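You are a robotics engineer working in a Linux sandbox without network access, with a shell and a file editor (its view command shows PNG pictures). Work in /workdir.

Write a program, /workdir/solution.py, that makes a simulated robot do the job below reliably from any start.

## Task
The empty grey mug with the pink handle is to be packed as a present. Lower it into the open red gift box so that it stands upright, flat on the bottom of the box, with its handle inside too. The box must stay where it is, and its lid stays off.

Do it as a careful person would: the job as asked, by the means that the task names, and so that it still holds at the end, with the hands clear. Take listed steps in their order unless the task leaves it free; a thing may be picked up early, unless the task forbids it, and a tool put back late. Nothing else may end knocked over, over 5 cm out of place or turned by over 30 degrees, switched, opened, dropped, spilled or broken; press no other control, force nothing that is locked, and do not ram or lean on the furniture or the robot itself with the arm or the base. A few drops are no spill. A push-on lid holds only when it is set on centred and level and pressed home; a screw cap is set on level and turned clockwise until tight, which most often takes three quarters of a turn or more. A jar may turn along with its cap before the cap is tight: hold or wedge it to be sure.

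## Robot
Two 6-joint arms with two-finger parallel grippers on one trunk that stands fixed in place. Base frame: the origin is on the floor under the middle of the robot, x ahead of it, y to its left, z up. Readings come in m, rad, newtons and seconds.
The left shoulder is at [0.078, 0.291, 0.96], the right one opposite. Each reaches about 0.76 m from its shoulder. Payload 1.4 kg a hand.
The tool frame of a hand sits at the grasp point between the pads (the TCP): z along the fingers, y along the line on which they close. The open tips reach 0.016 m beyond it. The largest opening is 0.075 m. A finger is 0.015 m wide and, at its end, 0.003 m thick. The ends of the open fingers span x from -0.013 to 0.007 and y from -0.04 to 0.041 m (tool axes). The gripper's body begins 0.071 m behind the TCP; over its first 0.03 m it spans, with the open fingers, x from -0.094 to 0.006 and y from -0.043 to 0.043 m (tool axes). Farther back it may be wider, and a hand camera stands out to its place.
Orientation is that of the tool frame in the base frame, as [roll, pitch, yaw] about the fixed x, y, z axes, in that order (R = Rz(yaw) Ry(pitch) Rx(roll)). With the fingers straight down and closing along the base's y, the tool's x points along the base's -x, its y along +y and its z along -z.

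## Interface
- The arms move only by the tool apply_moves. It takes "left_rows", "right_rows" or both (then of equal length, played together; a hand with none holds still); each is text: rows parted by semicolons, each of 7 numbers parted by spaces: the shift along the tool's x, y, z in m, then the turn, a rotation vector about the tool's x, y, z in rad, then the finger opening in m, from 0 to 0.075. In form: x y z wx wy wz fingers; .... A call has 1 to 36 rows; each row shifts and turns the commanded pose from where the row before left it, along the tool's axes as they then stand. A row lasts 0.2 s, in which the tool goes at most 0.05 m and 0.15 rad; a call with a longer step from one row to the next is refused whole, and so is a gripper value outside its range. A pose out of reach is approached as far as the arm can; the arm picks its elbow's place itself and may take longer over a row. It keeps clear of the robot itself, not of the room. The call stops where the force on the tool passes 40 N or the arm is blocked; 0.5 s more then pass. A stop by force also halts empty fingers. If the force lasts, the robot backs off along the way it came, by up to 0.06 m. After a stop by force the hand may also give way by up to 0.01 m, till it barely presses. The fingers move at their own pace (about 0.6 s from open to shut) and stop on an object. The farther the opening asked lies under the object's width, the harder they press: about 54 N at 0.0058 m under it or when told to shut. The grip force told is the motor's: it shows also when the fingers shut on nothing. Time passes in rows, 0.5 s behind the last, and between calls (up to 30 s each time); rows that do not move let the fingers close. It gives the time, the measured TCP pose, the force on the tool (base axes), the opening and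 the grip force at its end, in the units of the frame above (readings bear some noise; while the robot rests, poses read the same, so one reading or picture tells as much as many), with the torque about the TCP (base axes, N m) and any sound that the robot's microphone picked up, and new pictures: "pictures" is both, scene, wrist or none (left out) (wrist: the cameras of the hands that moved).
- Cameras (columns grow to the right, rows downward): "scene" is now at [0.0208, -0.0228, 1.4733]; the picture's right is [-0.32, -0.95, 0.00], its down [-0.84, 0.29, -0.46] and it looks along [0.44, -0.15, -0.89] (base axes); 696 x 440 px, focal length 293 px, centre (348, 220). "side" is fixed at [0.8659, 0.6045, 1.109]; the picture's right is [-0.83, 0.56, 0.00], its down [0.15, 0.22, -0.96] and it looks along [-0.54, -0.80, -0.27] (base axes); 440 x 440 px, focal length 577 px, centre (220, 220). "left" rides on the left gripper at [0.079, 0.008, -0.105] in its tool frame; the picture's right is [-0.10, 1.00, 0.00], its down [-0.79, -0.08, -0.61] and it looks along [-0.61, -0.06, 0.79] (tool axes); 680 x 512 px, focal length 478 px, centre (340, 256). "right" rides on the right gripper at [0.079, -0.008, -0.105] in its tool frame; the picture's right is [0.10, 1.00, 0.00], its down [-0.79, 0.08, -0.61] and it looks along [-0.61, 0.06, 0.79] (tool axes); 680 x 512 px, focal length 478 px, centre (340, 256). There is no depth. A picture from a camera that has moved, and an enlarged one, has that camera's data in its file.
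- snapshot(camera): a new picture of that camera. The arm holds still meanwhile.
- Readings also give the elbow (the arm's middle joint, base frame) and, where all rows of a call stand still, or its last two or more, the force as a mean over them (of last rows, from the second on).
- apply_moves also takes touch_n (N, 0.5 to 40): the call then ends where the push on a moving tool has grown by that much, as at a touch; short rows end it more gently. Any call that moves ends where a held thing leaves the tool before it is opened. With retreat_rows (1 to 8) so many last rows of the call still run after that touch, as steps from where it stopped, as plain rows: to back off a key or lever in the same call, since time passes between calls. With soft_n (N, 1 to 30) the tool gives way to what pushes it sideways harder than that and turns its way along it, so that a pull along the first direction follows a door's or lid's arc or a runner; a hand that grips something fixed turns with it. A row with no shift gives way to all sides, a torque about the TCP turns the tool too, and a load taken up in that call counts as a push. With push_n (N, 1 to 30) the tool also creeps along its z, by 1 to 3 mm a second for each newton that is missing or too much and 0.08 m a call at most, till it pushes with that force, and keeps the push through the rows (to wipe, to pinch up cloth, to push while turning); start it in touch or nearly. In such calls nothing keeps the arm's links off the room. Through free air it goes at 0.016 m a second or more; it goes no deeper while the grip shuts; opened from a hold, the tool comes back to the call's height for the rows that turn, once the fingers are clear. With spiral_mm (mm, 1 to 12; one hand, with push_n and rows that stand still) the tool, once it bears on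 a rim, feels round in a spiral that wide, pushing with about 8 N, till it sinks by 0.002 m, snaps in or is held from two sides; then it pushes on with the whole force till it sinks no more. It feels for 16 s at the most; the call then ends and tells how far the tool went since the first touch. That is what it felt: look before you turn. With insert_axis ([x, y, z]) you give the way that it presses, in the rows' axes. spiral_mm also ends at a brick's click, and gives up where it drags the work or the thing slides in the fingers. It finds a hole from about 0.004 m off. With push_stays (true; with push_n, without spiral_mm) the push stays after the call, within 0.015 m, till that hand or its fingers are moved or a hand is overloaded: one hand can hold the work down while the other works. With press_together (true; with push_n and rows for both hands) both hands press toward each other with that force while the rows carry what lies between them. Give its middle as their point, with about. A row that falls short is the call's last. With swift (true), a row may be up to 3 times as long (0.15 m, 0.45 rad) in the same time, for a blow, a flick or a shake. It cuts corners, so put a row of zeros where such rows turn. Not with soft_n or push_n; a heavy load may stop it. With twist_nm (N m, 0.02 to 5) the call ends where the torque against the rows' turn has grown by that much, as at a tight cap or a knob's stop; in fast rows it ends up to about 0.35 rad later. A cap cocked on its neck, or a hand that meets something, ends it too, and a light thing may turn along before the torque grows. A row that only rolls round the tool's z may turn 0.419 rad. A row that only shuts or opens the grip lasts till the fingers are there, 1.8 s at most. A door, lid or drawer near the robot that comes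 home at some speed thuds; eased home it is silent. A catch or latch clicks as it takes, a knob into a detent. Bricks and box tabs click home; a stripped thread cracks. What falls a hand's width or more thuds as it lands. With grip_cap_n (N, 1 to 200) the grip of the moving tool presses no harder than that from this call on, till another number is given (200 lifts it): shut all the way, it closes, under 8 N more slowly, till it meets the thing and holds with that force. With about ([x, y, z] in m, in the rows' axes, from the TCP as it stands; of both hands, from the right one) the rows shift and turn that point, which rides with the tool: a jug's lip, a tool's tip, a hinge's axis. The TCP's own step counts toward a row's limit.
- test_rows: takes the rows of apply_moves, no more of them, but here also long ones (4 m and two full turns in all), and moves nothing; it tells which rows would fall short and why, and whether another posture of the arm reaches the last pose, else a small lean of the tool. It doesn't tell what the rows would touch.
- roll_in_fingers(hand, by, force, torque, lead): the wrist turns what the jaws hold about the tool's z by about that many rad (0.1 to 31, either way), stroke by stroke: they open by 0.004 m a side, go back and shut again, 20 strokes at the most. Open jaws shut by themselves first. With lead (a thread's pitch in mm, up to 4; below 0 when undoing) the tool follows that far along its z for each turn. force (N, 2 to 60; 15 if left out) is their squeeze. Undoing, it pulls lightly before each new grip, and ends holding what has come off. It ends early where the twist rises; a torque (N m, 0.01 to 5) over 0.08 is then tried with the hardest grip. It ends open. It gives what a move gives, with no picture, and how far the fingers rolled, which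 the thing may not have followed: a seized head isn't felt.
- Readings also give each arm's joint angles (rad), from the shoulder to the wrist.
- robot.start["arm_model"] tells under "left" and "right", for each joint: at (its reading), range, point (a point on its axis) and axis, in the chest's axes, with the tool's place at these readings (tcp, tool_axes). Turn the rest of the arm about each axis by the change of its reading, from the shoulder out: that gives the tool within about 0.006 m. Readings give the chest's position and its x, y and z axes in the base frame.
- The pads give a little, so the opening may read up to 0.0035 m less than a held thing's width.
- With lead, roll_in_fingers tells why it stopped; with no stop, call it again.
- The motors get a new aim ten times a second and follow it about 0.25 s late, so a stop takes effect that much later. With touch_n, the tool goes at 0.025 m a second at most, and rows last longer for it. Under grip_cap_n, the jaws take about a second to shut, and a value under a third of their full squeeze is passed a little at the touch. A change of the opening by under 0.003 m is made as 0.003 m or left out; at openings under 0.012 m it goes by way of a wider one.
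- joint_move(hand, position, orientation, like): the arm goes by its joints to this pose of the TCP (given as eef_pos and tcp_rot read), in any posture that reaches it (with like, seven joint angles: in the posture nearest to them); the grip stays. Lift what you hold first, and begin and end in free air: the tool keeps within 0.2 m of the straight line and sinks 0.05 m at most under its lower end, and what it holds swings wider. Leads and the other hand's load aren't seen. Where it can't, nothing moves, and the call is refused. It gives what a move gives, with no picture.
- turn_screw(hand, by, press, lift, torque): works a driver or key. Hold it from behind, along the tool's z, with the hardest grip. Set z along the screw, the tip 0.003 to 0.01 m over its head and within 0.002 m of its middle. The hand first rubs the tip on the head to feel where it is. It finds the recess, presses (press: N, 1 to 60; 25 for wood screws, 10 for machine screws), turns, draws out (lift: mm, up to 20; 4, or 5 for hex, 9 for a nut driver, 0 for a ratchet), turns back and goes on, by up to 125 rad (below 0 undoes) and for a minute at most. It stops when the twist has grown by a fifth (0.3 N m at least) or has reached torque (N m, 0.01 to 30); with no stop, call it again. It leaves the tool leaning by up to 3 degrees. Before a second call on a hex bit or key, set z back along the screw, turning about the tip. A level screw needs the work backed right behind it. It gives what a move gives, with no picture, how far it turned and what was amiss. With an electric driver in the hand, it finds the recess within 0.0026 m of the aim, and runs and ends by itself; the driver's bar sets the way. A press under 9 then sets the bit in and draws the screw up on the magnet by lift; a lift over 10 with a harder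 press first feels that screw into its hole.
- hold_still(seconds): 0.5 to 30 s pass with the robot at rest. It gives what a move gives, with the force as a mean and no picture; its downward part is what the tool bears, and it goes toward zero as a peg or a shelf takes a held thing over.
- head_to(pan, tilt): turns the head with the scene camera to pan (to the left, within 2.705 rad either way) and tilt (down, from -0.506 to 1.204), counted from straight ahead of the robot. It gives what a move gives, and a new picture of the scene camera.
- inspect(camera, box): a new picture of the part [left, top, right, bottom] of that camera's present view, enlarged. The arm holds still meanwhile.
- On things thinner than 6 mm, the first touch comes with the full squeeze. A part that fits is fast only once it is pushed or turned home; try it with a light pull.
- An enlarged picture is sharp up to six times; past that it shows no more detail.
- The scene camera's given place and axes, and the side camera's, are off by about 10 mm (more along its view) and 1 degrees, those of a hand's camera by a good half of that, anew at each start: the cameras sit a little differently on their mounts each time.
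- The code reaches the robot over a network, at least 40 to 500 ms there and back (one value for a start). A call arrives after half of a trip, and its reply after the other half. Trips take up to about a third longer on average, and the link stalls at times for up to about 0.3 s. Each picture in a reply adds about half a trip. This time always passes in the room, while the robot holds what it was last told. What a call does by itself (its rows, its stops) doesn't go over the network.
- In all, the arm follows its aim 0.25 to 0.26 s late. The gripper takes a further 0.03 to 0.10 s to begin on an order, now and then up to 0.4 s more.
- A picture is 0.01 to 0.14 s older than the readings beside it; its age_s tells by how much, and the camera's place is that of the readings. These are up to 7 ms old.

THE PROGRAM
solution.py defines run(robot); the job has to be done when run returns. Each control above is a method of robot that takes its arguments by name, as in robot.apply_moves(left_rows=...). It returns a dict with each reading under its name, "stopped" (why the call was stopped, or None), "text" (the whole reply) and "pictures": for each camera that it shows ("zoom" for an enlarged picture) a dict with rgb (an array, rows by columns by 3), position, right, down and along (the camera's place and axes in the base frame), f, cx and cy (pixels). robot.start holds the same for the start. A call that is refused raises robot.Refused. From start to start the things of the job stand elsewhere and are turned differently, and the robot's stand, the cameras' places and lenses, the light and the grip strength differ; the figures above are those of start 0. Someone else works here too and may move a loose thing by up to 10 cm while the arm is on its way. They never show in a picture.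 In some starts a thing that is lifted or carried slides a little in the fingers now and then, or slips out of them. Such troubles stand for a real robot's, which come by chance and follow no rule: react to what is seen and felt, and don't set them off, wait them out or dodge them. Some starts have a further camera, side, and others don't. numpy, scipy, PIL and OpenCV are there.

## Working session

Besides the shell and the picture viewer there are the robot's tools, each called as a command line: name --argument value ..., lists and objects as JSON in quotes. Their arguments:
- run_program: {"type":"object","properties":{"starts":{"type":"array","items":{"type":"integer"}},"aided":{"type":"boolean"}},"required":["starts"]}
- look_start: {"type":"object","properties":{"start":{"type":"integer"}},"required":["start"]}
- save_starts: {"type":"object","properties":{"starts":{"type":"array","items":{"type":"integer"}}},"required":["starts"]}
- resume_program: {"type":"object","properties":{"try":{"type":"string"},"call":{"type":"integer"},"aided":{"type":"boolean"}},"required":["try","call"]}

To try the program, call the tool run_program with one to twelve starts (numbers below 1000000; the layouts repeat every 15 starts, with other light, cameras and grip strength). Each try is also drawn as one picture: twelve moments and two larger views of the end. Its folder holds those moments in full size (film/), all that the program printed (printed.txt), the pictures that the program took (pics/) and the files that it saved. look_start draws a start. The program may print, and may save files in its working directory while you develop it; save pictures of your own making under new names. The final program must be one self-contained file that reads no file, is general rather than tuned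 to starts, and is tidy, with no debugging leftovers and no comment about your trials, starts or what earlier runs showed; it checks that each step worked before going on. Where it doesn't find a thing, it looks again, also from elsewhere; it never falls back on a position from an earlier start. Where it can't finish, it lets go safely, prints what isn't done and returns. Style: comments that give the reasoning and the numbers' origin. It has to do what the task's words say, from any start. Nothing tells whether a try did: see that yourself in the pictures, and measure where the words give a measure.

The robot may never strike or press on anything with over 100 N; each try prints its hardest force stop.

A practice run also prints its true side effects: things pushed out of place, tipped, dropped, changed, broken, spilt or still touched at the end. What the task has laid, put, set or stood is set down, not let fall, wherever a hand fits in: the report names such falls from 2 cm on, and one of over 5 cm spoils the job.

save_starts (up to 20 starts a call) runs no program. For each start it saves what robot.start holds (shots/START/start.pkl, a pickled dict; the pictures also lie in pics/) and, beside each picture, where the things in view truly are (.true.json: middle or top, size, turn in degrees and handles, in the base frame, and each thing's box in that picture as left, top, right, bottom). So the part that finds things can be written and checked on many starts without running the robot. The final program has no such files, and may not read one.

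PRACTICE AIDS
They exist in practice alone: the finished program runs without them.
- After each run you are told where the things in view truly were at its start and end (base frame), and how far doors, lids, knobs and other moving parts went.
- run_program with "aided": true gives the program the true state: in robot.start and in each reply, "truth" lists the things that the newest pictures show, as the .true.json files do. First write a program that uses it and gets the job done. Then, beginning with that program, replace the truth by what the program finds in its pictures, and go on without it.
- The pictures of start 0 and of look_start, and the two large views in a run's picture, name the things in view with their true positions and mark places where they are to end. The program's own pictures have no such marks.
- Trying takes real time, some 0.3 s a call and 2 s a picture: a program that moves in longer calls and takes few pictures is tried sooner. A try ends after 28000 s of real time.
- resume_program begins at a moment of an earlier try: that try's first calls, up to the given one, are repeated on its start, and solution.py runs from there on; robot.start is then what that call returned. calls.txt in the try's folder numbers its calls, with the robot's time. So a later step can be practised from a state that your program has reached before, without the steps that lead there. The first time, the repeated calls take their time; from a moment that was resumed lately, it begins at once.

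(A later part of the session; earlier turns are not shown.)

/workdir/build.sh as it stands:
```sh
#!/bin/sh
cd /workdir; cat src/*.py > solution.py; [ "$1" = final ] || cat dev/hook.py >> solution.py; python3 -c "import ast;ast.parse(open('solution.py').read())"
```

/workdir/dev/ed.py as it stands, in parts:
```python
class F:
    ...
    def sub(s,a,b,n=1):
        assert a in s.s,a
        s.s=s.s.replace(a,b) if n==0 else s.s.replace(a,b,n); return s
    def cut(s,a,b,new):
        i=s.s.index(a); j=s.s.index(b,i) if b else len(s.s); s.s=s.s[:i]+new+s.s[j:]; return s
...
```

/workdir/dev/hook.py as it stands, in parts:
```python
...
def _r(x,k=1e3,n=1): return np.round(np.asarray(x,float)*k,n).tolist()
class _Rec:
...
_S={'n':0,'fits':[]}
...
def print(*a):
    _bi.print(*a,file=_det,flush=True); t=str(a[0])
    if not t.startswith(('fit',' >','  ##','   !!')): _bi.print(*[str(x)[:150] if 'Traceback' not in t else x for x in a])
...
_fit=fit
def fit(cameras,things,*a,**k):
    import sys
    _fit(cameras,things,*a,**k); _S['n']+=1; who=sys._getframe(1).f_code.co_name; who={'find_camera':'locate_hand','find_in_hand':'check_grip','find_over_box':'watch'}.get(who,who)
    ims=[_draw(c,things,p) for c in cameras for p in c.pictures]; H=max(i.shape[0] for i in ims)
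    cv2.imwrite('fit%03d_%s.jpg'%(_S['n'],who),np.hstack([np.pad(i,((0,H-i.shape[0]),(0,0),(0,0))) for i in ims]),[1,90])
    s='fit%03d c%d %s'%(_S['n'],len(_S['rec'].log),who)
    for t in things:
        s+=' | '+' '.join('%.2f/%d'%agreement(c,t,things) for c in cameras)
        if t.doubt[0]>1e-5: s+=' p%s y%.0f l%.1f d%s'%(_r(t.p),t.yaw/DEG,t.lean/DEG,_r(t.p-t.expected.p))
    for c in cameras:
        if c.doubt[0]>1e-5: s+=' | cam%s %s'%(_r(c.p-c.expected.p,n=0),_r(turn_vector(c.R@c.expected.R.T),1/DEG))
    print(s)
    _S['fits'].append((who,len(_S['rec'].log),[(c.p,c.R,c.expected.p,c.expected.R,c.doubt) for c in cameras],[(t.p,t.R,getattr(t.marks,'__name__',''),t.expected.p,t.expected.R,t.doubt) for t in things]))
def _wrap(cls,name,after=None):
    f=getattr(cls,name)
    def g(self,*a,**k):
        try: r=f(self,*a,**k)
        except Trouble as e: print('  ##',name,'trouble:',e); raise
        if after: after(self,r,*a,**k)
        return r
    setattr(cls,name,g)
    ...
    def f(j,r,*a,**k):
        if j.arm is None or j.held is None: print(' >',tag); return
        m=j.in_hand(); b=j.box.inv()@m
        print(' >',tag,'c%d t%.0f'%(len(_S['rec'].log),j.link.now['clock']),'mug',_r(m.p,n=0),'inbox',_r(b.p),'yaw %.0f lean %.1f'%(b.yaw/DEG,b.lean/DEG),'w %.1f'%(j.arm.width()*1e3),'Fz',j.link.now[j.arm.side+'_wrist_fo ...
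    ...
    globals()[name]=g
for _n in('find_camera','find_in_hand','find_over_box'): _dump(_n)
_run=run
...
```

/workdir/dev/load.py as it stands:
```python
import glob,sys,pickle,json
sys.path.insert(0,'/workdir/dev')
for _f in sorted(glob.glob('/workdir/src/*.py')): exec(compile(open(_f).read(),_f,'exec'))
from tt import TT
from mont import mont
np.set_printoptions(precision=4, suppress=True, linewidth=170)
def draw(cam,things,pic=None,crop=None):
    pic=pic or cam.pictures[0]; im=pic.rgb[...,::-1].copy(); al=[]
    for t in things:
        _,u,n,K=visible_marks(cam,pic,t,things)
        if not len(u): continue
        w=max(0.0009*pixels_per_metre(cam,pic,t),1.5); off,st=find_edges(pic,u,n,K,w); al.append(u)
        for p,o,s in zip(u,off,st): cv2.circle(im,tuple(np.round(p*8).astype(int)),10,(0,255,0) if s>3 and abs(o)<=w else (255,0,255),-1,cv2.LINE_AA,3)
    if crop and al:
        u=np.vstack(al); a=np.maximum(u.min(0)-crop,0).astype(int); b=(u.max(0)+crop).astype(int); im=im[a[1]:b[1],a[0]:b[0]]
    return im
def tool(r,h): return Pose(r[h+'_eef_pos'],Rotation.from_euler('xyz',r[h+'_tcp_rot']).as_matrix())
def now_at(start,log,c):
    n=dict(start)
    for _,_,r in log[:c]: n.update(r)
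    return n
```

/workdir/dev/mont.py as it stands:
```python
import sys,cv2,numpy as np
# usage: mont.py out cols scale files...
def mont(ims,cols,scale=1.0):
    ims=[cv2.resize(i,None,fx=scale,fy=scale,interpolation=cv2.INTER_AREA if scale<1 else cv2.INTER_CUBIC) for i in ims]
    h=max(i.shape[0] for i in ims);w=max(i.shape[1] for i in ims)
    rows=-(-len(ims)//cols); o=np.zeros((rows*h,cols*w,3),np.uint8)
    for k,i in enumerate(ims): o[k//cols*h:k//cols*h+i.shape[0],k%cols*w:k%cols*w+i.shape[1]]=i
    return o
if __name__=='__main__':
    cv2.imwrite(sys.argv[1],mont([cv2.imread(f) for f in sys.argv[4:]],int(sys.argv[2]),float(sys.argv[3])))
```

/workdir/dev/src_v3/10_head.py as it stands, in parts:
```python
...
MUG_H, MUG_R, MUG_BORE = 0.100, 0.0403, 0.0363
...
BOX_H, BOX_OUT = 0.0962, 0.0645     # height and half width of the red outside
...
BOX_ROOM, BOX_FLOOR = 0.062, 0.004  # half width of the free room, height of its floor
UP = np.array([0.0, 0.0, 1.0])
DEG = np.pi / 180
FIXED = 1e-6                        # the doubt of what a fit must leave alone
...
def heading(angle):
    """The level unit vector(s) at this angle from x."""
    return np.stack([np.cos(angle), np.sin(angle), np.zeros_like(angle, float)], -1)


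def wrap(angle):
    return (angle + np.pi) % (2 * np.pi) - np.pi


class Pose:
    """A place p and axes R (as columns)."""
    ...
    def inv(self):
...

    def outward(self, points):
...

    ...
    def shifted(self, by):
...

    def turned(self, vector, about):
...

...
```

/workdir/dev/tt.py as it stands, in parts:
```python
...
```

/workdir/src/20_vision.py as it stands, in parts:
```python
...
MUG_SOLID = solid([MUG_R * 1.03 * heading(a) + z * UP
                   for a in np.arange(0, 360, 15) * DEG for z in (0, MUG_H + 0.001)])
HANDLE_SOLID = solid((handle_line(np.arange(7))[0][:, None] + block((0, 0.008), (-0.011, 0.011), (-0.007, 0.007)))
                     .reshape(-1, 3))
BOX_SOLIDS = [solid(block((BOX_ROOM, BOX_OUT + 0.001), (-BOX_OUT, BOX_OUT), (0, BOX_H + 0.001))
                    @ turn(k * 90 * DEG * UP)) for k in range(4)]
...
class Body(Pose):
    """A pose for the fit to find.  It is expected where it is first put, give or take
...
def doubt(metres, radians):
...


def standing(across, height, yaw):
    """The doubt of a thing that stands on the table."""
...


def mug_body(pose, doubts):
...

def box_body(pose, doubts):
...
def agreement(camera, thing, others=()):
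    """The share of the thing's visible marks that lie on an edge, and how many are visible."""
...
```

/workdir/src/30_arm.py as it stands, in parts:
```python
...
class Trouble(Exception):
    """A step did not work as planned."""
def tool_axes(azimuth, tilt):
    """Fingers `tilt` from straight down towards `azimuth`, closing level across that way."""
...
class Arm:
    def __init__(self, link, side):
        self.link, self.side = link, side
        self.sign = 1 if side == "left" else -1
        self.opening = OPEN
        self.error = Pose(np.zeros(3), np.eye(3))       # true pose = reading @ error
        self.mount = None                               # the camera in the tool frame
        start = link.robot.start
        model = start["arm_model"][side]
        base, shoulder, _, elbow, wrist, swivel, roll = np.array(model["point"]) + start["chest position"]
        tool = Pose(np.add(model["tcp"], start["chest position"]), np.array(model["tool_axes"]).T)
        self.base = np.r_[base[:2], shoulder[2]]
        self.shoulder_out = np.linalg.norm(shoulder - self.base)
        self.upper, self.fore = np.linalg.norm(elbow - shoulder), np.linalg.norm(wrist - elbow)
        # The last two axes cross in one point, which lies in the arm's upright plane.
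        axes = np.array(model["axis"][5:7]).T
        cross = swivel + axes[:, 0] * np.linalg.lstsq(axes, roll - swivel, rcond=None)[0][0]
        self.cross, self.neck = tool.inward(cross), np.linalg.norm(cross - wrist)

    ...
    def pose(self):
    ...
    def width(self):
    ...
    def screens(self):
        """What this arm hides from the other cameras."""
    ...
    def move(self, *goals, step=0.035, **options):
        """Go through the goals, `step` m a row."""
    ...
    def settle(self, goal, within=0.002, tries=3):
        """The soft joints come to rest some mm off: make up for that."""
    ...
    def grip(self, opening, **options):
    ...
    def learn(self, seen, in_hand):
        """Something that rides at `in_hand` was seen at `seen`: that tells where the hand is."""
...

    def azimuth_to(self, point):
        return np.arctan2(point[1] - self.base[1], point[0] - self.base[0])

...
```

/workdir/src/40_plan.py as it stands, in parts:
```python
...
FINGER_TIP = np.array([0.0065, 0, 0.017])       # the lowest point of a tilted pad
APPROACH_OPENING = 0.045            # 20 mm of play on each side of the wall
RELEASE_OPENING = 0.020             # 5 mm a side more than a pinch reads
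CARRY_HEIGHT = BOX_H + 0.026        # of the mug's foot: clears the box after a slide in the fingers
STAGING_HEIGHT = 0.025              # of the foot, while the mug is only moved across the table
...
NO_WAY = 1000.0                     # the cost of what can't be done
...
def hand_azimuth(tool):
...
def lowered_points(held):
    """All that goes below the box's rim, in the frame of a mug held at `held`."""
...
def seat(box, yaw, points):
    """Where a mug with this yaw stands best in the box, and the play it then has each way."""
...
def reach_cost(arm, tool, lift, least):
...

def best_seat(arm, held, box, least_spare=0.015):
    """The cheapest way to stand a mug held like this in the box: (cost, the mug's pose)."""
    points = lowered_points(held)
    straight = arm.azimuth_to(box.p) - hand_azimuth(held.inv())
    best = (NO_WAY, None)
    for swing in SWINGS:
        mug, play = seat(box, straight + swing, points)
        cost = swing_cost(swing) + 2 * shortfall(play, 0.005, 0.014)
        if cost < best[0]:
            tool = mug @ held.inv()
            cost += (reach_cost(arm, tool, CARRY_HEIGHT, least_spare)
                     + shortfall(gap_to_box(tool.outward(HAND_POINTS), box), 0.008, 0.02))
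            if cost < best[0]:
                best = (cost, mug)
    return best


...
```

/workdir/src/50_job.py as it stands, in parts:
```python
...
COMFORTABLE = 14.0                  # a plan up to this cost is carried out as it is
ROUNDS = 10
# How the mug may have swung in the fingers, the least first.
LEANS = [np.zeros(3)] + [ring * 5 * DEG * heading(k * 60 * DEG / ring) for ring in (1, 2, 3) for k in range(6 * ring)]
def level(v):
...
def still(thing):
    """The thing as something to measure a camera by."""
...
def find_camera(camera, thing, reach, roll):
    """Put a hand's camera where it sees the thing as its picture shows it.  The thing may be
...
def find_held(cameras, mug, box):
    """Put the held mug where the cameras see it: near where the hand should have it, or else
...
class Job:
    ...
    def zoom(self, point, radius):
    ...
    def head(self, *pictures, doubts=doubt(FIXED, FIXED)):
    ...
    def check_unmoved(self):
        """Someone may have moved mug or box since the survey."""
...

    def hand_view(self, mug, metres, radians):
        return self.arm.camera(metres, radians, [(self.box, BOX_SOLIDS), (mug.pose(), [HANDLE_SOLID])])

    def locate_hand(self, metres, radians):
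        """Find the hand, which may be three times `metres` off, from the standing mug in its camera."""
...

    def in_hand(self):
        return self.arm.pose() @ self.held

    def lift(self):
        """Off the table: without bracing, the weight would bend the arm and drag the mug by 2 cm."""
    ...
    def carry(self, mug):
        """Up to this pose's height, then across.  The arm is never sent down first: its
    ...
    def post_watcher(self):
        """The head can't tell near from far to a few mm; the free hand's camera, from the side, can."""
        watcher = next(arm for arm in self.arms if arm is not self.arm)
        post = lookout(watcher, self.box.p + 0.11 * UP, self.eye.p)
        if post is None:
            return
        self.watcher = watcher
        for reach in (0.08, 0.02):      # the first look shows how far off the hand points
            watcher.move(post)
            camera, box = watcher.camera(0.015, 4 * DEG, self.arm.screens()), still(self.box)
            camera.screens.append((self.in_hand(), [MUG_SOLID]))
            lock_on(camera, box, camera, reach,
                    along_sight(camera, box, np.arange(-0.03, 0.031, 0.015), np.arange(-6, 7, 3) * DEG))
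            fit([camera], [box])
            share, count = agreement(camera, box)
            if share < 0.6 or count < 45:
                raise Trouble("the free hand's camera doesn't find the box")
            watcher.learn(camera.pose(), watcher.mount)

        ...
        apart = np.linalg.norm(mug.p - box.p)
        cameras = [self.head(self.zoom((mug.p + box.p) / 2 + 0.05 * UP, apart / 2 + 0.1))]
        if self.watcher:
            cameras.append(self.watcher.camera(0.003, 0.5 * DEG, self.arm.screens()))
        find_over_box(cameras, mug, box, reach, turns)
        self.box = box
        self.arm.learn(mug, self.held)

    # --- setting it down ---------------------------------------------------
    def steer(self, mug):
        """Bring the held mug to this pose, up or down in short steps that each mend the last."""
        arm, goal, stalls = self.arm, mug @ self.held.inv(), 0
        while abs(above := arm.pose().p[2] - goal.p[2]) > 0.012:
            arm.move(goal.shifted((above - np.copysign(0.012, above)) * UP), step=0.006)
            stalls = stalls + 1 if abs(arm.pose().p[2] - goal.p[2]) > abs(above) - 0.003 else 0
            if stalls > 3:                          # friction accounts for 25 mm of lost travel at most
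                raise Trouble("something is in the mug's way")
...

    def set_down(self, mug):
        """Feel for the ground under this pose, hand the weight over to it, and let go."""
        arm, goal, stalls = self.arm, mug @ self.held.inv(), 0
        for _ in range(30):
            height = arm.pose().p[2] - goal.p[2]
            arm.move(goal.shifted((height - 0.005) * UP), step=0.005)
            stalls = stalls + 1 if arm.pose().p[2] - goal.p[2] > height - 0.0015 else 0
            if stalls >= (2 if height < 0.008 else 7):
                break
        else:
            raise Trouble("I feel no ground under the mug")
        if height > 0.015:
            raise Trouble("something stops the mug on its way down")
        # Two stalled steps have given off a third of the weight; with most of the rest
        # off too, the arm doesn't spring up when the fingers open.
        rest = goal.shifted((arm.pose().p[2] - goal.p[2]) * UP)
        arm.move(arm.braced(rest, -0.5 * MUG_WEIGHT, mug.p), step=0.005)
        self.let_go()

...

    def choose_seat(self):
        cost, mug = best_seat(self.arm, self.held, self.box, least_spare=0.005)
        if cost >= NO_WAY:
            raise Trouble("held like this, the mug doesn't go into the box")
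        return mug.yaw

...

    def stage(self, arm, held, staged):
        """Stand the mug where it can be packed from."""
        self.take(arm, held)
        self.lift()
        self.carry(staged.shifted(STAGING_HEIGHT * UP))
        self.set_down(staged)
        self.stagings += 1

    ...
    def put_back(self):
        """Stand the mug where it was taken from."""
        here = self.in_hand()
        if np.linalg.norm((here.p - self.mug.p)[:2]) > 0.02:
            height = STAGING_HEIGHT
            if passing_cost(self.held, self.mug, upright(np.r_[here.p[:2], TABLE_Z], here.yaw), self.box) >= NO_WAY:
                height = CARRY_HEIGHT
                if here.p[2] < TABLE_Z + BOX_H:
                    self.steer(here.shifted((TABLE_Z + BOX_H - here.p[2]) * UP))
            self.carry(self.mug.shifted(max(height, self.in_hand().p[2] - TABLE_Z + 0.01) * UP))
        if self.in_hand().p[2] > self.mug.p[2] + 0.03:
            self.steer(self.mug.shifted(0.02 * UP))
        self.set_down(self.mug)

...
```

View /tmp/a.png

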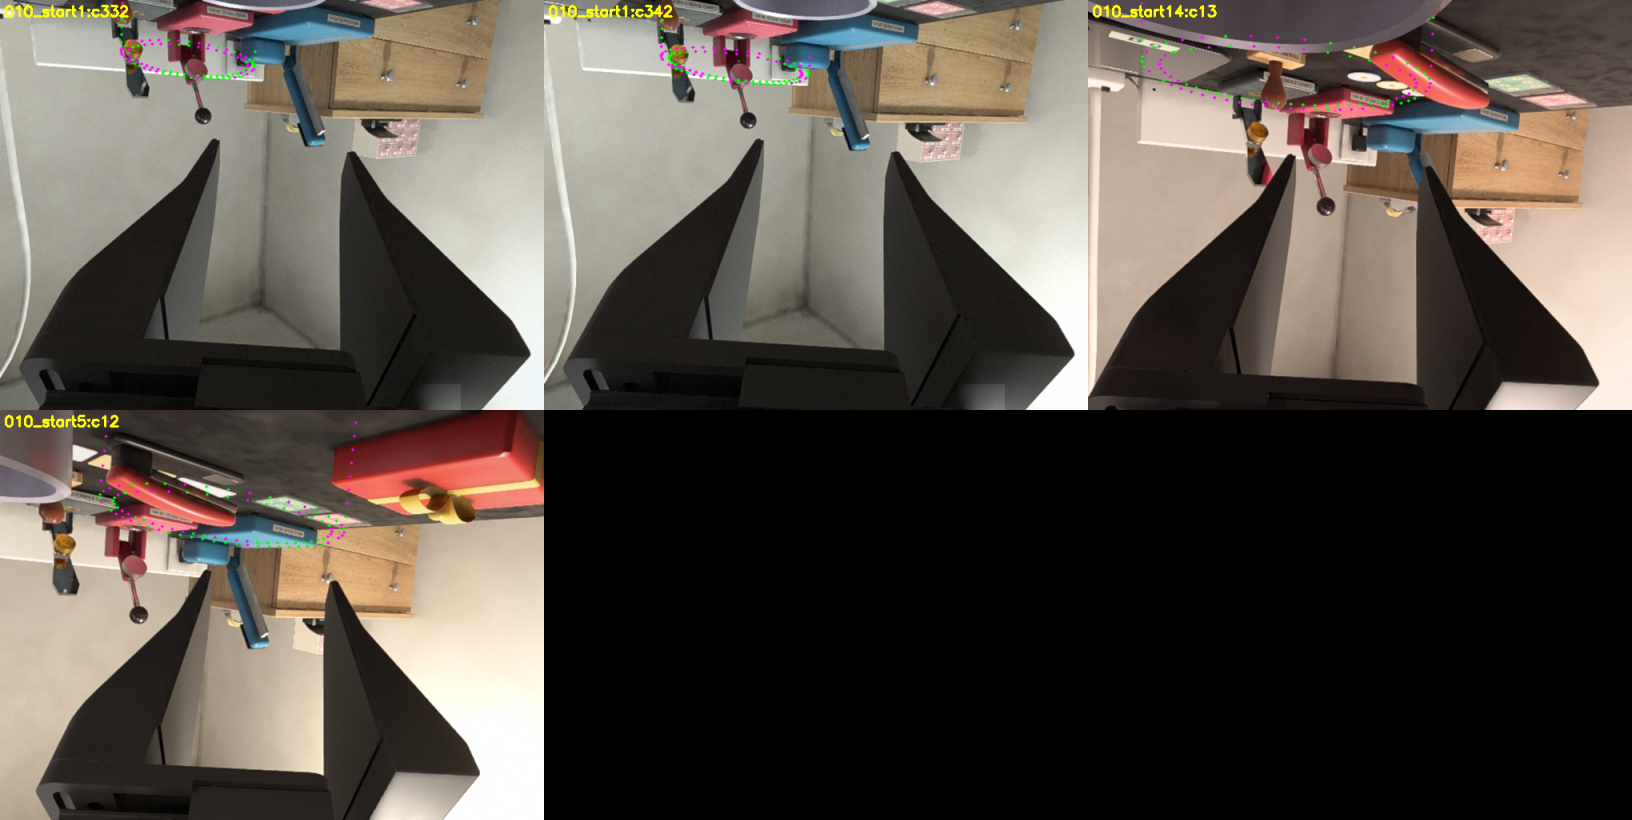

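```bash
cd /workdir && python3 - <<'E'
import sys; sys.path.insert(0,'dev')
from ed import F
with F('src/40_plan.py') as f:
    f.sub("CARRY_HEIGHT = BOX_H + 0.026 ","CARRY_HEIGHT = BOX_H + 0.036 ")
    f.sub("def best_seat(arm, held, box, least_spare=0.015):","def best_seat(arm, held, box, lift=CARRY_HEIGHT, least_spare=0.015):")
    f.sub("reach_cost(arm, tool, CARRY_HEIGHT, least_spare)","reach_cost(arm, tool, lift, least_spare)")
with F('src/50_job.py') as f:
    f.cut("    def hand_view(","    def in_hand(",'''    def locate_hand(self, reach, roll):
        """Find the hand from the standing mug in its camera.  Tells whether that worked."""
        mug = Body(self.mug, doubt(FIXED, FIXED), body_marks)
        camera = self.arm.camera(reach / 3.5, roll, [(self.box, BOX_SOLIDS), (self.mug, [HANDLE_SOLID])])
        if find_camera(camera, mug, reach, roll) < 0.72:
            return False
        self.arm.learn(camera.pose(), self.arm.mount)
        return True

    def take(self, arm, held):
        self.arm, self.held = arm, held
        grasp = self.mug @ held.inv()
        over = grasp.shifted((self.mug.p + (MUG_H + 0.022) * UP - grasp.outward(FINGER_TIP)) * UP)
        close_by = over.shifted(0.025 * level(self.mug.p - grasp.p))        # both flanks are in view
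        stand_off = close_by.shifted(-0.1 * heading(hand_azimuth(grasp)) + 0.025 * UP)
        # The readings can be 35 mm and 7 degrees off, enough to lose the mug from the picture's edge.
        looks = [stand_off.turned(dip * grasp.R[:, 1], stand_off.p) for dip in (6 * DEG, 20 * DEG)]
        arm.opening = APPROACH_OPENING
        arm.move(looks[0].shifted(0.06 * UP), looks[0])
        self.check_unmoved()
        if not self.locate_hand(0.05, 4 * DEG):
            arm.move(looks[1])
            if not self.locate_hand(0.06, 6 * DEG):
                arm.forget()
                raise Trouble("the hand's camera doesn't find the mug")
        arm.move(stand_off, close_by, step=0.02)
        if not self.locate_hand(0.016, 2 * DEG):
            raise Trouble("the mug is no longer under the hand")
        arm.settle(over)
        arm.move(grasp, step=0.01)
        arm.settle(grasp)
        if np.linalg.norm(arm.pose().p - grasp.p) > 0.006:
            raise Trouble("the fingers don't get down over the mug's wall")
        arm.grip(0.0)
        self.held, self.holding = arm.pose().inv() @ self.mug, True
        self.check_grip()

    def check_grip(self):
        if not 0.002 < self.arm.width() < 0.016:    # flat pads on the curved 4 mm wall read 4 to 12 mm
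            raise Trouble("the fingers don't hold the mug's wall")

''')
    f.cut("        for reach in (0.08, 0.02):","    # --- setting it down",'''        for reach in (0.1, 0.02):       # the first look shows how far off the hand points
            watcher.move(post)
            camera = watcher.camera(0.015, 4 * DEG, self.arm.screens() + [(self.in_hand(), [MUG_SOLID])])
            if find_camera(camera, still(self.box), reach, 6 * DEG) < 0.65:
                watcher.forget()
                raise Trouble("the free hand's camera doesn't find the box")
            watcher.learn(camera.pose(), watcher.mount)

    def watch(self):
        """Measure the held mug and the box, and from the mug, where the hand is."""
        mug = mug_body(self.in_hand(), doubt(0.006, 3 * DEG))
        box = box_body(self.box, standing(0.005, FIXED, 2 * DEG))
        apart = np.linalg.norm(mug.p - box.p)
        cameras = [self.head(self.zoom((mug.p + box.p) / 2 + 0.05 * UP, apart / 2 + 0.1))]
        if self.watcher:
            cameras.append(self.watcher.camera(0.003, 0.5 * DEG, self.arm.screens()))
        if find_held(cameras, mug, box) < 0.55:
            raise Trouble("I can't see the mug in the hand")
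        if agreement(cameras[0], box, [mug])[0] < 0.5:
            raise Trouble("the box is no longer where it was")
        # The hand's camera has told how the hand is turned, so a turn of the mug is a swing
        # in the fingers; a shift of the pinched spot is put down to the arm.
        hand = Pose(mug.outward(self.held.inv().p), self.arm.pose().R)
        self.box, self.held = box, hand.inv() @ mug
        self.arm.learn(mug, self.held)

''')
    f.cut("    def set_down(","        # Two stalled steps",'''    def set_down(self, mug, highest):
        """Feel for the ground, which is `highest` over this pose at most, hand the weight over
        to it, and let go."""
        arm, goal, stalls = self.arm, mug @ self.held.inv(), 0
        for _ in range(40):
            height = arm.pose().p[2] - goal.p[2]
            arm.move(goal.shifted((height - 0.005) * UP), step=0.005)
            stalls = stalls + 1 if arm.pose().p[2] - goal.p[2] > height - 0.0015 else 0
            if stalls >= (2 if height < 0.008 else 7):
                break
        else:
            raise Trouble("I feel no ground under the mug")
        if height > highest:
            raise Trouble("something stops the mug on its way down")
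''')
    f.cut("    def choose_seat(","    def stage(",'''    def choose_yaw(self, lift):
        cost, mug = best_seat(self.arm, self.held, self.box, lift, least_spare=0.004)
        if cost >= NO_WAY:
            raise Trouble("held like this, the mug doesn't go into the box")
        return mug.yaw

    def pack(self, arm, held):
        self.take(arm, held)
        yaw = self.choose_yaw(CARRY_HEIGHT)
        self.lift()
        self.carry(seat(self.box, yaw, lowered_points(self.held))[0].shifted((CARRY_HEIGHT - BOX_FLOOR) * UP))
        self.post_watcher()
        self.watch()
        yaw = self.choose_yaw(CHECK_HEIGHTS[0])
        for height in CHECK_HEIGHTS:
            for _ in range(4):
                goal, play = seat(self.box, yaw, lowered_points(self.held))
                self.steer(goal.shifted(height * UP))
                self.watch()
                mug, points = self.box.inv() @ self.in_hand(), lowered_points(self.held)
                if (BOX_ROOM - abs(mug.outward(points)[:, :2]).max() > min(0.008, 0.6 * play)
                        and mug.lean < 3 * DEG):
                    break
            else:
                raise Trouble("the mug won't stay centred over the box")
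        self.set_down(seat(self.box, yaw, points)[0], 0.015)

''')
    f.sub("self.set_down(staged)","self.set_down(staged, 0.035)")
    f.sub("self.set_down(self.mug)","self.set_down(self.mug, np.inf)")
    f.sub("ROUNDS = 10\n","ROUNDS = 12\n# Heights of the foot over the box's floor at which the mug is measured and centred again.\nCHECK_HEIGHTS = (BOX_H + 0.02, BOX_H + 0.002, 0.06, 0.022)\n")
with F('src/30_arm.py') as f:
    f.sub("        self.error = Pose(np.zeros(3), np.eye(3))       # true pose = reading @ error\n        self.mount = None                               # the camera in the tool frame\n","        self.mount = None               # the camera in the tool frame\n        self.forget()\n")
    f.sub("    def azimuth_to(",'''    def forget(self):
        self.error = Pose(np.zeros(3), np.eye(3))       # true pose = reading @ error

    def azimuth_to(''')
with F('dev/hook.py') as f:
    f.sub("who={'find_camera':'locate_hand','find_in_hand':'check_grip','find_over_box':'watch'}.get(who,who)\n","\n    if who in('best_fit','starts','find_mount'): return\n    _report(cameras,things,who)\ndef _report(cameras,things,who):\n    _S['n']+=1\n")
    f.sub("_fit(cameras,things,*a,**k); _S['n']+=1; who","_fit(cameras,things,*a,**k); who")
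    f.sub("def _wrap(","""_bf=best_fit
def best_fit(cameras,things,*a):
    import sys
    r=_bf(cameras,things,*a); _report(cameras,things,sys._getframe(3).f_code.co_name); return r
_fm=find_mount
def find_mount(p,told,o):
    r=_fm(p,told,o); print('fit mount %.2f'%r[0],_r(r[1].p-told.p)); return r
def _wrap(""")
    f.sub("('find_camera','find_in_hand','find_over_box')","('find_camera','find_held')")
    f.cut("    _S['fits'].append","_bf=","")
E
python3 - <<'E'
exec(open('/workdir/dev/load.py').read())
# does a positive dip about the tool's y make the hand steeper?
R=tool_axes(0.3,48*DEG); P=Pose(np.zeros(3),R).turned(6*DEG*R[:,1],np.zeros(3)); print(np.arccos(-P.R[2,2])/DEG)
E
./build.sh && python3 dev/p1.py 2>&1 | tail -16 | cut -c1-160
```

```text
42.00000000000003
0 cost  11.0 ( 0.3)  left side -1 tilt 60 swing -32  -0 handle -135 play 13.1 spare 67 42 gap 19  0.3s
1 cost  21.0 ( 9.6)  left side  1 tilt 64 swing -16  16 handle  -83 play 8.7 spare 35 36 gap 16  0.2s
2 cost   3.6 ( 0.5) right side  1 tilt 48 swing   8   4 handle   34 play 12.7 spare 42 83 gap 27  0.4s
3 cost   1.2 ( 0.7) right side -1 tilt 40 swing  12 -12 handle -156 play 13.1 spare 57 42 gap 31  0.2s
4 cost  18.4 ( 2.3) right side -1 tilt 64 swing  -8  20 handle -120 play 13.3 spare 21 59 gap 16  0.3s
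5 cost  14.6 ( 2.7) right side  1 tilt 64 swing  -0  16 handle   15 play 12.0 spare 38 100 gap 16  0.4s
6 cost  29.2 (14.6)  left side  1 tilt 68 swing -28  20 handle  -29 play 9.2 spare 73 26 gap 13  0.3s
7 cost   8.3 ( 2.0) right side  1 tilt 56 swing   0  24 handle  124 play 12.5 spare 39 157 gap 22  0.7s
8 cost   8.4 ( 2.7) right side  1 tilt 52 swing  -4  32 handle   26 play 13.2 spare 34 131 gap 25  0.2s
9 cost   4.4 ( 1.3) right side -1 tilt 48 swing -16  20 handle -128 play 13.0 spare 37 51 gap 27  0.2s
10 none 0.2s
11 cost   8.6 ( 1.4)  left side -1 tilt 56 swing -16  -8 handle  -27 play 12.6 spare 141 37 gap 22  0.4s
12 cost   6.0 ( 0.6) right side  1 tilt 52 swing   8  12 handle   21 play 13.0 spare 35 88 gap 25  0.1s
13 cost   6.7 ( 1.1) right side -1 tilt 56 swing  -8  16 handle  -42 play 12.7 spare 45 103 gap 22  0.3s
14 cost  18.5 ( 3.9) right side -1 tilt 64 swing -20 -28 handle  -52 play 12.3 spare 27 191 gap 16  0.1s
```

run_program --starts '[16,19,20,21,22,25,29,15,17,23,26,27]' --aided true

```text
start 16: the program ran to its end; ended at 124 s after 79 calls; force stops 0; side effects: none; picture: runs/011_start16/film.png
truly, at the start (base frame, m): mug middle [0.667, 0.09, 0.8], turned -133.0 degrees; gift box top [0.592, -0.109, 0.754], turned -150.0 degrees; box lid middle [0.64, 0.28, 0.776], turned -90.0 degrees; gift box middle [0.592, -0.109, 0.798], turned -150.0 degrees
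truly, at the end (base frame, m): mug middle [0.589, -0.112, 0.804], turned -124.0 degrees
truly, parts that move: stapler arm turns from 0 (shut) to 9 (open) degrees: -0 at the start, -0 to -0 on the way, -0 at the end; ink pad lid turns from 0 (shut) to 180 (open) degrees: 180 at the start, 180 to 180 on the way, 180 at the end
Starting over: the mug is no longer under the hand.
Done: the mug stands in the box, handle inside, and the hands are clear.
calls 79 cpu 10

start 19: the program ran to its end; ended at 184 s after 110 calls; force stops 0; side effects: none; picture: runs/011_start19/film.png
truly, at the start (base frame, m): mug middle [0.634, 0.052, 0.8], turned -112.0 degrees; box lid middle [0.64, 0.38, 0.776], turned -90.0 degrees; gift box middle [0.653, -0.156, 0.798], turned -41.0 degrees; pen pot middle [0.701, -0.35, 0.799], turned -90.0 degrees
truly, at the end (base frame, m): mug middle [0.652, -0.161, 0.804], turned -107.0 degrees
truly, parts that move: stapler arm turns from 0 (shut) to 9 (open) degrees: -0 at the start, -0 to -0 on the way, -0 at the end; ink pad lid turns from 0 (shut) to 180 (open) degrees: 180 at the start, 180 to 180 on the way, 180 at the end; kitchen scale tare button slides from 0 (shut) to 2 (open) mm: -0 at the start, -0 to -0 on the way, -0 at the end; punch button slides from 0 (shut) to 6 (open) mm: -0 at the start, -0 to -0 on the way, -0 at the end
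Starting over: the mug is no longer where it was.
Done: the mug stands in the box, handle inside, and the hands are clear.
calls 110 cpu 15

start 20: the program ran to its end; ended at 95 s after 64 calls; force stops 0; side effects: none; picture: runs/011_start20/film.png
truly, at the start (base frame, m): mug middle [0.617, 0.091, 0.8], turned 33.0 degrees; gift box middle [0.643, -0.128, 0.798], turned -88.0 degrees; box lid middle [0.64, 0.33, 0.776], turned -90.0 degrees; pen pot middle [0.688, -0.4, 0.799], turned -90.0 degrees
truly, at the end (base frame, m): mug middle [0.657, -0.129, 0.804], turned 30.0 degrees
truly, parts that move: stapler arm turns from 0 (shut) to 9 (open) degrees: -0 at the start, -0 to -0 on the way, -0 at the end; ink pad lid turns from 0 (shut) to 180 (open) degrees: 180 at the start, 180 to 180 on the way, 180 at the end
Done: the mug stands in the box, handle inside, and the hands are clear.
calls 64 cpu 8

start 21: the program ran to its end; ended at 179 s after 110 calls; force stops 0; side effects: none; picture: runs/011_start21/film.png
truly, at the start (base frame, m): mug middle [0.632, 0.111, 0.8], turned -91.0 degrees; gift box middle [0.581, -0.166, 0.798], turned 164.0 degrees; pen pot middle [0.634, -0.35, 0.799], turned -90.0 degrees; box lid middle [0.59, 0.38, 0.776], turned -90.0 degrees
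truly, at the end (base frame, m): mug middle [0.578, -0.163, 0.804], turned -175.0 degrees; box lid middle [0.59, 0.38, 0.776], turned -90.0 degrees
truly, parts that move: stapler arm turns from 0 (shut) to 9 (open) degrees: -0 at the start, -0 to -0 on the way, -0 at the end; ink pad lid turns from 0 (shut) to 180 (open) degrees: 180 at the start, 180 to 180 on the way, 180 at the end; kitchen scale tare button slides from 0 (shut) to 2 (open) mm: -0 at the start, -0 to -0 on the way, -0 at the end; punch button slides from 0 (shut) to 6 (open) mm: -0 at the start, -0 to -0 on the way, -0 at the end
Starting over: the mug is no longer under the hand.
Done: the mug stands in the box, handle inside, and the hands are clear.
calls 110 cpu 20

start 22: the program ran to its end; ended at 106 s after 60 calls; force stops 0; side effects: none; picture: runs/011_start22/film.png
truly, at the start (base frame, m): mug middle [0.477, 0.16, 0.8], turned 153.0 degrees; gift box top [0.529, -0.164, 0.754], turned 121.0 degrees; gift box middle [0.529, -0.164, 0.798], turned 121.0 degrees; pen pot middle [0.54, -0.319, 0.799], turned -90.0 degrees; box lid middle [0.54, 0.38, 0.776], turned -90.0 degrees
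truly, at the end (base frame, m): mug middle [0.532, -0.156, 0.804], turned 145.0 degrees; pen pot middle [0.54, -0.319, 0.799], turned -90.0 degrees; box lid middle [0.54, 0.38, 0.776], turned -90.0 degrees
truly, parts that move: stapler arm turns from 0 (shut) to 9 (open) degrees: -0 at the start, -0 to -0 on the way, -0 at the end; ink pad lid turns from 0 (shut) to 180 (open) degrees: 180 at the start, 180 to 180 on the way, 180 at the end
Done: the mug stands in the box, handle inside, and the hands are clear.
calls 60 cpu 7

start 25: the program ran to its end; ended at 185 s after 129 calls; force stops 0; side effects: none; picture: runs/011_start25/film.png
truly, at the start (base frame, m): mug middle [0.677, 0.061, 0.8], turned -70.0 degrees; gift box middle [0.703, -0.146, 0.798], turned -131.0 degrees; box lid middle [0.64, 0.38, 0.776], turned -90.0 degrees
truly, at the end (base frame, m): mug middle [0.702, -0.15, 0.804], turned -105.0 degrees
truly, parts that move: stapler arm turns from 0 (shut) to 9 (open) degrees: -0 at the start, -0 to -0 on the way, -0 at the end; ink pad lid turns from 0 (shut) to 180 (open) degrees: 180 at the start, 180 to 180 on the way, 180 at the end; kitchen scale tare button slides from 0 (shut) to 2 (open) mm: -0 at the start, -0 to -0 on the way, -0 at the end; punch button slides from 0 (shut) to 6 (open) mm: -0 at the start, -0 to -0 on the way, -0 at the end
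Starting over: the left arm was stopped (stopped in row 8 (left hand): the held thing left the tool; the commanded pose is now the measured one).
Done: the mug stands in the box, handle inside, and the hands are clear.
calls 129 cpu 29

start 29: the program ran to its end; ended at 103 s after 67 calls; force stops 0; side effects: none; picture: runs/011_start29/film.png
truly, at the start (base frame, m): mug middle [0.686, -0.023, 0.8], turned -64.0 degrees; gift box middle [0.546, -0.244, 0.798], turned 149.0 degrees; pen pot middle [0.59, -0.53, 0.799], turned -90.0 degrees; box lid middle [0.59, 0.33, 0.776], turned -90.0 degrees
truly, at the end (base frame, m): mug middle [0.55, -0.25, 0.804], turned -84.0 degrees; pen pot middle [0.59, -0.53, 0.799], turned -90.0 degrees; gift box middle [0.547, -0.244, 0.799], turned 149.0 degrees
truly, parts that move: ink pad lid turns from 0 (shut) to 180 (open) degrees: 180 at the start, 180 to 180 on the way, 180 at the end; stapler arm turns from 0 (shut) to 9 (open) degrees: -0 at the start, -0 to -0 on the way, -0 at the end; kitchen scale tare button slides from 0 (shut) to 2 (open) mm: -0 at the start, -0 to -0 on the way, -0 at the end; punch button slides from 0 (shut) to 6 (open) mm: -0 at the start, -0 to -0 on the way, -0 at the end
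Done: the mug stands in the box, handle inside, and the hands are clear.
calls 67 cpu 5

start 15: the program ran to its end; ended at 114 s after 84 calls; force stops 0; side effects: none; picture: runs/011_start15/film.png
truly, at the start (base frame, m): mug middle [0.631, 0.139, 0.8], turned 161.0 degrees; gift box top [0.562, -0.088, 0.754], turned 52.0 degrees; gift box middle [0.562, -0.088, 0.798], turned 52.0 degrees; box lid middle [0.59, 0.33, 0.776], turned -90.0 degrees; pen pot middle [0.59, -0.356, 0.799], turned -90.0 degrees
truly, at the end (base frame, m): mug middle [0.562, -0.087, 0.804], turned 162.0 degrees; gift box top [0.562, -0.088, 0.754], turned 52.0 degrees; box lid middle [0.59, 0.33, 0.776], turned -90.0 degrees; pen pot middle [0.59, -0.356, 0.799], turned -90.0 degrees
truly, parts that move: stapler arm turns from 0 (shut) to 9 (open) degrees: -0 at the start, -0 to -0 on the way, -0 at the end; ink pad lid turns from 0 (shut) to 180 (open) degrees: 180 at the start, 180 to 180 on the way, 180 at the end
Done: the mug stands in the box, handle inside, and the hands are clear.
calls 84 cpu 9

start 17: the program ran to its end; ended at 112 s after 72 calls; force stops 0; side effects: none; picture: runs/011_start17/film.png
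truly, at the start (base frame, m): mug middle [0.475, 0.152, 0.8], turned 71.0 degrees; box lid middle [0.54, 0.33, 0.776], turned -90.0 degrees; gift box middle [0.609, -0.204, 0.798], turned -179.0 degrees
truly, at the end (base frame, m): mug middle [0.624, -0.202, 0.804], turned 35.0 degrees; pen pot middle [0.54, -0.501, 0.799], turned -90.0 degrees; box lid middle [0.54, 0.33, 0.776], turned -90.0 degrees
truly, parts that move: stapler arm turns from 0 (shut) to 9 (open) degrees: -0 at the start, -0 to -0 on the way, -0 at the end; ink pad lid turns from 0 (shut) to 180 (open) degrees: 180 at the start, 180 to 180 on the way, 180 at the end; punch button slides from 0 (shut) to 6 (open) mm: -0 at the start, -0 to -0 on the way, -0 at the end
Done: the mug stands in the box, handle inside, and the hands are clear.
calls 72 cpu 7

start 23: the program ran to its end; ended at 104 s after 70 calls; force stops 0; side effects: none; picture: runs/011_start23/film.png
truly, at the start (base frame, m): mug middle [0.576, 0.069, 0.8], turned 40.0 degrees; gift box top [0.53, -0.105, 0.754], turned -144.0 degrees; gift box middle [0.53, -0.105, 0.798], turned -144.0 degrees; pen pot middle [0.54, -0.337, 0.799], turned -90.0 degrees; box lid middle [0.54, 0.33, 0.776], turned -90.0 degrees; stapler arm middle [0.755, 0.198, 0.791], turned to -0.0 degrees (shut 0.0, open 9.0); stapler middle [0.755, 0.2, 0.766], turned -90.0 degrees
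truly, at the end (base frame, m): mug middle [0.542, -0.101, 0.804], turned 59.0 degrees; pen pot middle [0.54, -0.337, 0.799], turned -90.0 degrees; box lid middle [0.54, 0.33, 0.776], turned -90.0 degrees
truly, parts that move: stapler arm turns from 0 (shut) to 9 (open) degrees: -0 at the start, -0 to -0 on the way, -0 at the end; ink pad lid turns from 0 (shut) to 180 (open) degrees: 180 at the start, 180 to 180 on the way, 180 at the end
Done: the mug stands in the box, handle inside, and the hands are clear.
calls 70 cpu 6

start 26: the program ran to its end; ended at 81 s after 66 calls; force stops 0; side effects: none; picture: runs/011_start26/film.png
truly, at the start (base frame, m): mug middle [0.566, 0.118, 0.8], turned -78.0 degrees; gift box middle [0.6, -0.055, 0.798], turned 69.0 degrees; box lid middle [0.59, 0.28, 0.776], turned -90.0 degrees; pen pot middle [0.59, -0.377, 0.799], turned -90.0 degrees
truly, at the end (base frame, m): mug middle [0.602, -0.058, 0.804], turned -85.0 degrees; pen pot middle [0.59, -0.377, 0.799], turned -90.0 degrees
truly, parts that move: stapler arm turns from 0 (shut) to 9 (open) degrees: -0 at the start, -0 to -0 on the way, -0 at the end; ink pad lid turns from 0 (shut) to 180 (open) degrees: 180 at the start, 180 to 180 on the way, 180 at the end
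Done: the mug stands in the box, handle inside, and the hands are clear.
calls 66 cpu 5

start 27: the program ran to its end; ended at 90 s after 65 calls; force stops 0; side effects: none; picture: runs/011_start27/film.png
truly, at the start (base frame, m): mug middle [0.611, 0.026, 0.8], turned 42.0 degrees; gift box middle [0.617, -0.163, 0.798], turned 1.0 degrees; box lid middle [0.64, 0.33, 0.776], turned -90.0 degrees
truly, at the end (base frame, m): mug middle [0.632, -0.16, 0.804], turned 28.0 degrees
truly, parts that move: ink pad lid turns from 0 (shut) to 180 (open) degrees: 180 at the start, 180 to 180 on the way, 180 at the end; stapler arm turns from 0 (shut) to 9 (open) degrees: -0 at the start, -0 to -0 on the way, -0 at the end
Done: the mug stands in the box, handle inside, and the hands are clear.
calls 65 cpu 5
```

```bash
cd /workdir && cat > dev/su.py <<'E'
exec(open('dev/load.py').read())
import re
for d in sorted(glob.glob('runs/'+sys.argv[1]),key=lambda s:int(s.split('start')[1])):
    start,log=pickle.load(open(d+'/log.pkl','rb')); B=[];M=[]
    for c,r in enumerate([start]+[r for _,_,r in log]):
        T={t['name']:t for t in r.get('truth') or [] if 'centre' in t}
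        if 'gift box' in T: B.append((c,*T['gift box']['centre'],T['gift box']['yaw'],T['gift box']['tilt']))
        if 'mug' in T: m=T['mug']; M.append((c,*m['centre'],m['yaw'],m['tilt'],m['foot_top_z'][0]))
    txt=open(d+'/detail.txt').read(); s=''
    if B:
        B=np.array(B); M=np.array(M); mv=np.linalg.norm(B[:,1:4]-B[0,1:4],axis=1)
        W=[(float(a),float(b),float(c)) for a,b,c in re.findall(r' > watch .* tilt (\S+) foot (\S+) box.* clear (\S+)',txt)]; W=np.array(W).reshape(-1,3)
        low=W[W[:,1]<100]
        s='boxmove %.0f@c%d yaw %.0f | maxtilt %.0f | first watch tilt %.0f foot %.0f | inside clear %s tilt %s'%(mv.max()*1e3,B[mv.argmax(),0],abs(wrap((B[:,4]-B[0,4])*DEG)).max()/DEG,M[:,5].max(),*(W[0,:2] if len(W) else (0,0)),low[:,2].astype(int).tolist(),low[:,0].astype(int).tolist())
    sh=[sum(float(a)*int(b) for a,b in re.findall(r'(\d\.\d\d)/(\d+)',l.split('|')[2]))/max(1,sum(int(b) for a,b in re.findall(r'(\d\.\d\d)/(\d+)',l.split('|')[2]))) for l in txt.split('\n') if re.match(r'fit\d+ c\d+ watch',l)]
    print(d[5:],s,'| watches %d minshare %.2f'%(len(sh),min(sh,default=0)),'w',re.findall(r' > take .* w (\S+)',txt),re.findall(r' > watch .* w (\S+)',txt)[-1:],'spare',min(map(int,re.findall(r'spare (-?\d+)',txt)),default=0))
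E
python3 dev/su.py '011*'; grep -v '^fit' runs/011_start29/detail.txt | cut -c1-220
```

```text
011_start15 boxmove 1@c73 yaw 0 | maxtilt 4 | first watch tilt 2 foot 142 | inside clear [11, 10] tilt [1, 1] | watches 6 minshare 0.78 w ['8.4'] ['7.5'] spare 13
011_start16 boxmove 1@c68 yaw 0 | maxtilt 2 | first watch tilt 2 foot 131 | inside clear [12, 12] tilt [0, 0] | watches 5 minshare 0.89 w ['8.7'] ['8.4'] spare 35
011_start17 boxmove 1@c61 yaw 0 | maxtilt 5 | first watch tilt 5 foot 131 | inside clear [13, 13, 12] tilt [1, 1, 1] | watches 5 minshare 0.78 w ['7.8'] ['7.4'] spare 75
011_start19 boxmove 1@c100 yaw 0 | maxtilt 4 | first watch tilt 2 foot 126 | inside clear [12, 13] tilt [0, 0] | watches 5 minshare 0.90 w ['9.4', '6.0'] ['6.0'] spare 37
011_start20 boxmove 1@c51 yaw 0 | maxtilt 5 | first watch tilt 5 foot 125 | inside clear [12, 12] tilt [1, 1] | watches 5 minshare 0.68 w ['8.6'] ['8.2'] spare 60
011_start21 boxmove 1@c100 yaw 0 | maxtilt 2 | first watch tilt 1 foot 129 | inside clear [12, 13] tilt [0, 0] | watches 5 minshare 0.86 w ['6.5', '6.8'] ['6.8'] spare 47
011_start22 boxmove 1@c49 yaw 0 | maxtilt 5 | first watch tilt 5 foot 123 | inside clear [11, 13] tilt [1, 1] | watches 5 minshare 0.84 w ['8.5'] ['8.2'] spare 53
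011_start23 boxmove 1@c59 yaw 0 | maxtilt 5 | first watch tilt 5 foot 125 | inside clear [10, 12] tilt [0, 1] | watches 5 minshare 0.82 w ['8.5'] ['7.8'] spare 69
011_start25 boxmove 1@c118 yaw 0 | maxtilt 20 | first watch tilt 3 foot 145 | inside clear [13, 13] tilt [0, 0] | watches 5 minshare 0.92 w ['8.1', '7.8', '8.7'] ['8.4'] spare 33
011_start26 boxmove 1@c55 yaw 0 | maxtilt 2 | first watch tilt 1 foot 145 | inside clear [11, 10, 10] tilt [2, 1, 1] | watches 6 minshare 0.85 w ['8.6'] ['8.2'] spare 44
011_start27 boxmove 1@c55 yaw 0 | maxtilt 3 | first watch tilt 3 foot 126 | inside clear [13, 13, 13] tilt [2, 1, 1] | watches 5 minshare 0.83 w ['7.8'] ['7.5'] spare 54
011_start29 boxmove 1@c57 yaw 0 | maxtilt 2 | first watch tilt 1 foot 129 | inside clear [5, 5] tilt [0, 1] | watches 5 minshare 0.90 w ['8.3'] ['7.8'] spare 33
 > survey packed False ('mug', [0.686, -0.023, 0.8], -64.0, 0, 0.75) ('box', [0.546, -0.244, 0.798], 149.0, 0, 0.75)
 > plan cost 13.5 right side -1 tilt 60 swing -16 handle -54 play 12.2
 > take c19 t31 mug [656.0, -13.0, 750.0] inbox [268.5, 11.5, 0.7] yaw -103 lean 0.0 w 8.3 Fz 0.3 spare 36 TRUE mug [683.0, -24.0] y-52 tilt 0 foot 0 box [546.0, -244.0] y149 clear -243
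 > lift c20 t34 mug [651.0, -14.0, 758.0] inbox [265.0, 14.5, 8.1] yaw -103 lean 1.4 w 8.0 Fz -4.0 spare 33 TRUE mug [680.0, -27.0] y-52 tilt 2 foot 2 box [546.0, -244.0] y149 clear -239
 > carry c22 t40 mug [520.0, -230.0, 881.0] inbox [12.2, 16.8, 131.0] yaw -133 lean 1.4 w 8.0 Fz -2.4 spare 172 off [-5.3, 7.1, -1.2] TRUE mug [539.0, -256.0] y-83 tilt 1 foot 130 box [546.0, -244.0] y149 clear 7
 > watch c28 t49 mug [518.0, -243.0, 880.0] inbox [0.5, 11.6, 130.6] yaw -134 lean 0.3 w 7.8 Fz -3.3 spare 172 TRUE mug [539.0, -257.0] y-83 tilt 1 foot 129 box [546.0, -244.0] y149 clear 7
 > steer c32 t55 mug [525.0, -237.0, 868.0] inbox [9.0, 8.7, 118.2] yaw -135 lean 0.1 w 7.8 Fz -4.0 spare 172 off [-0.2, 0.2, -2.0] TRUE mug [546.0, -253.0] y-84 tilt 0 foot 118 box [546.0, -244.0] y149 clear 3
 > watch c34 t55 mug [525.0, -239.0, 868.0] inbox [7.6, 7.4, 118.8] yaw -135 lean 0.2 w 7.8 Fz -4.0 spare 172 TRUE mug [546.0, -253.0] y-84 tilt 0 foot 118 box [546.0, -244.0] y149 clear 3
 > steer c37 t60 mug [525.0, -237.0, 851.0] inbox [8.5, 8.6, 101.8] yaw -135 lean 0.3 w 7.8 Fz -0.9 spare 178 off [-0.4, -0.3, -0.4] TRUE mug [545.0, -252.0] y-84 tilt 1 foot 100 box [546.0, -244.0] y149 clear 5
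 > watch c39 t60 mug [525.0, -237.0, 851.0] inbox [8.3, 8.6, 101.7] yaw -134 lean 0.4 w 7.8 Fz -0.9 spare 178 TRUE mug [545.0, -252.0] y-84 tilt 1 foot 100 box [546.0, -244.0] y149 clear 5
 > steer c43 t66 mug [526.0, -236.0, 813.0] inbox [9.9, 8.5, 63.1] yaw -135 lean 0.1 w 7.8 Fz -1.1 spare 195 off [0.5, 0.8, -0.9] TRUE mug [546.0, -250.0] y-84 tilt 0 foot 62 box [546.0, -244.0] y149 clear 5
 > watch c45 t66 mug [524.0, -236.0, 814.0] inbox [9.4, 9.0, 63.9] yaw -135 lean 0.4 w 7.8 Fz -1.1 spare 195 TRUE mug [546.0, -250.0] y-84 tilt 0 foot 62 box [546.0, -244.0] y149 clear 5
 > steer c49 t72 mug [526.0, -237.0, 776.0] inbox [9.2, 7.3, 26.2] yaw -134 lean 0.3 w 7.8 Fz -2.5 spare 210 off [1.1, -0.4, 0.2] TRUE mug [547.0, -250.0] y-83 tilt 1 foot 25 box [546.0, -244.0] y149 clear 4
 > watch c51 t72 mug [526.0, -236.0, 776.0] inbox [10.1, 7.8, 26.5] yaw -135 lean 0.4 w 7.8 Fz -2.5 spare 210 TRUE mug [546.0, -250.0] y-83 tilt 1 foot 25 box [546.0, -244.0] y149 clear 5
 > let_go c61 t87 mug [518.0, -237.0, 797.0] inbox [5.0, 14.2, 47.4] yaw -135 lean 1.8 w 19.9 Fz -3.4 spare 200 TRUE mug [550.0, -250.0] y-84 tilt 0 foot 4 box [547.0, -244.0] y149 clear 2
 > survey packed True ('mug', [0.55, -0.25, 0.804], -84.0, 0, 0.754) ('box', [0.547, -0.244, 0.799], 149.0, 0, 0.75)
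Done: the mug stands in the box, handle inside, and the hands are clear.
calls 67 cpu 5
```

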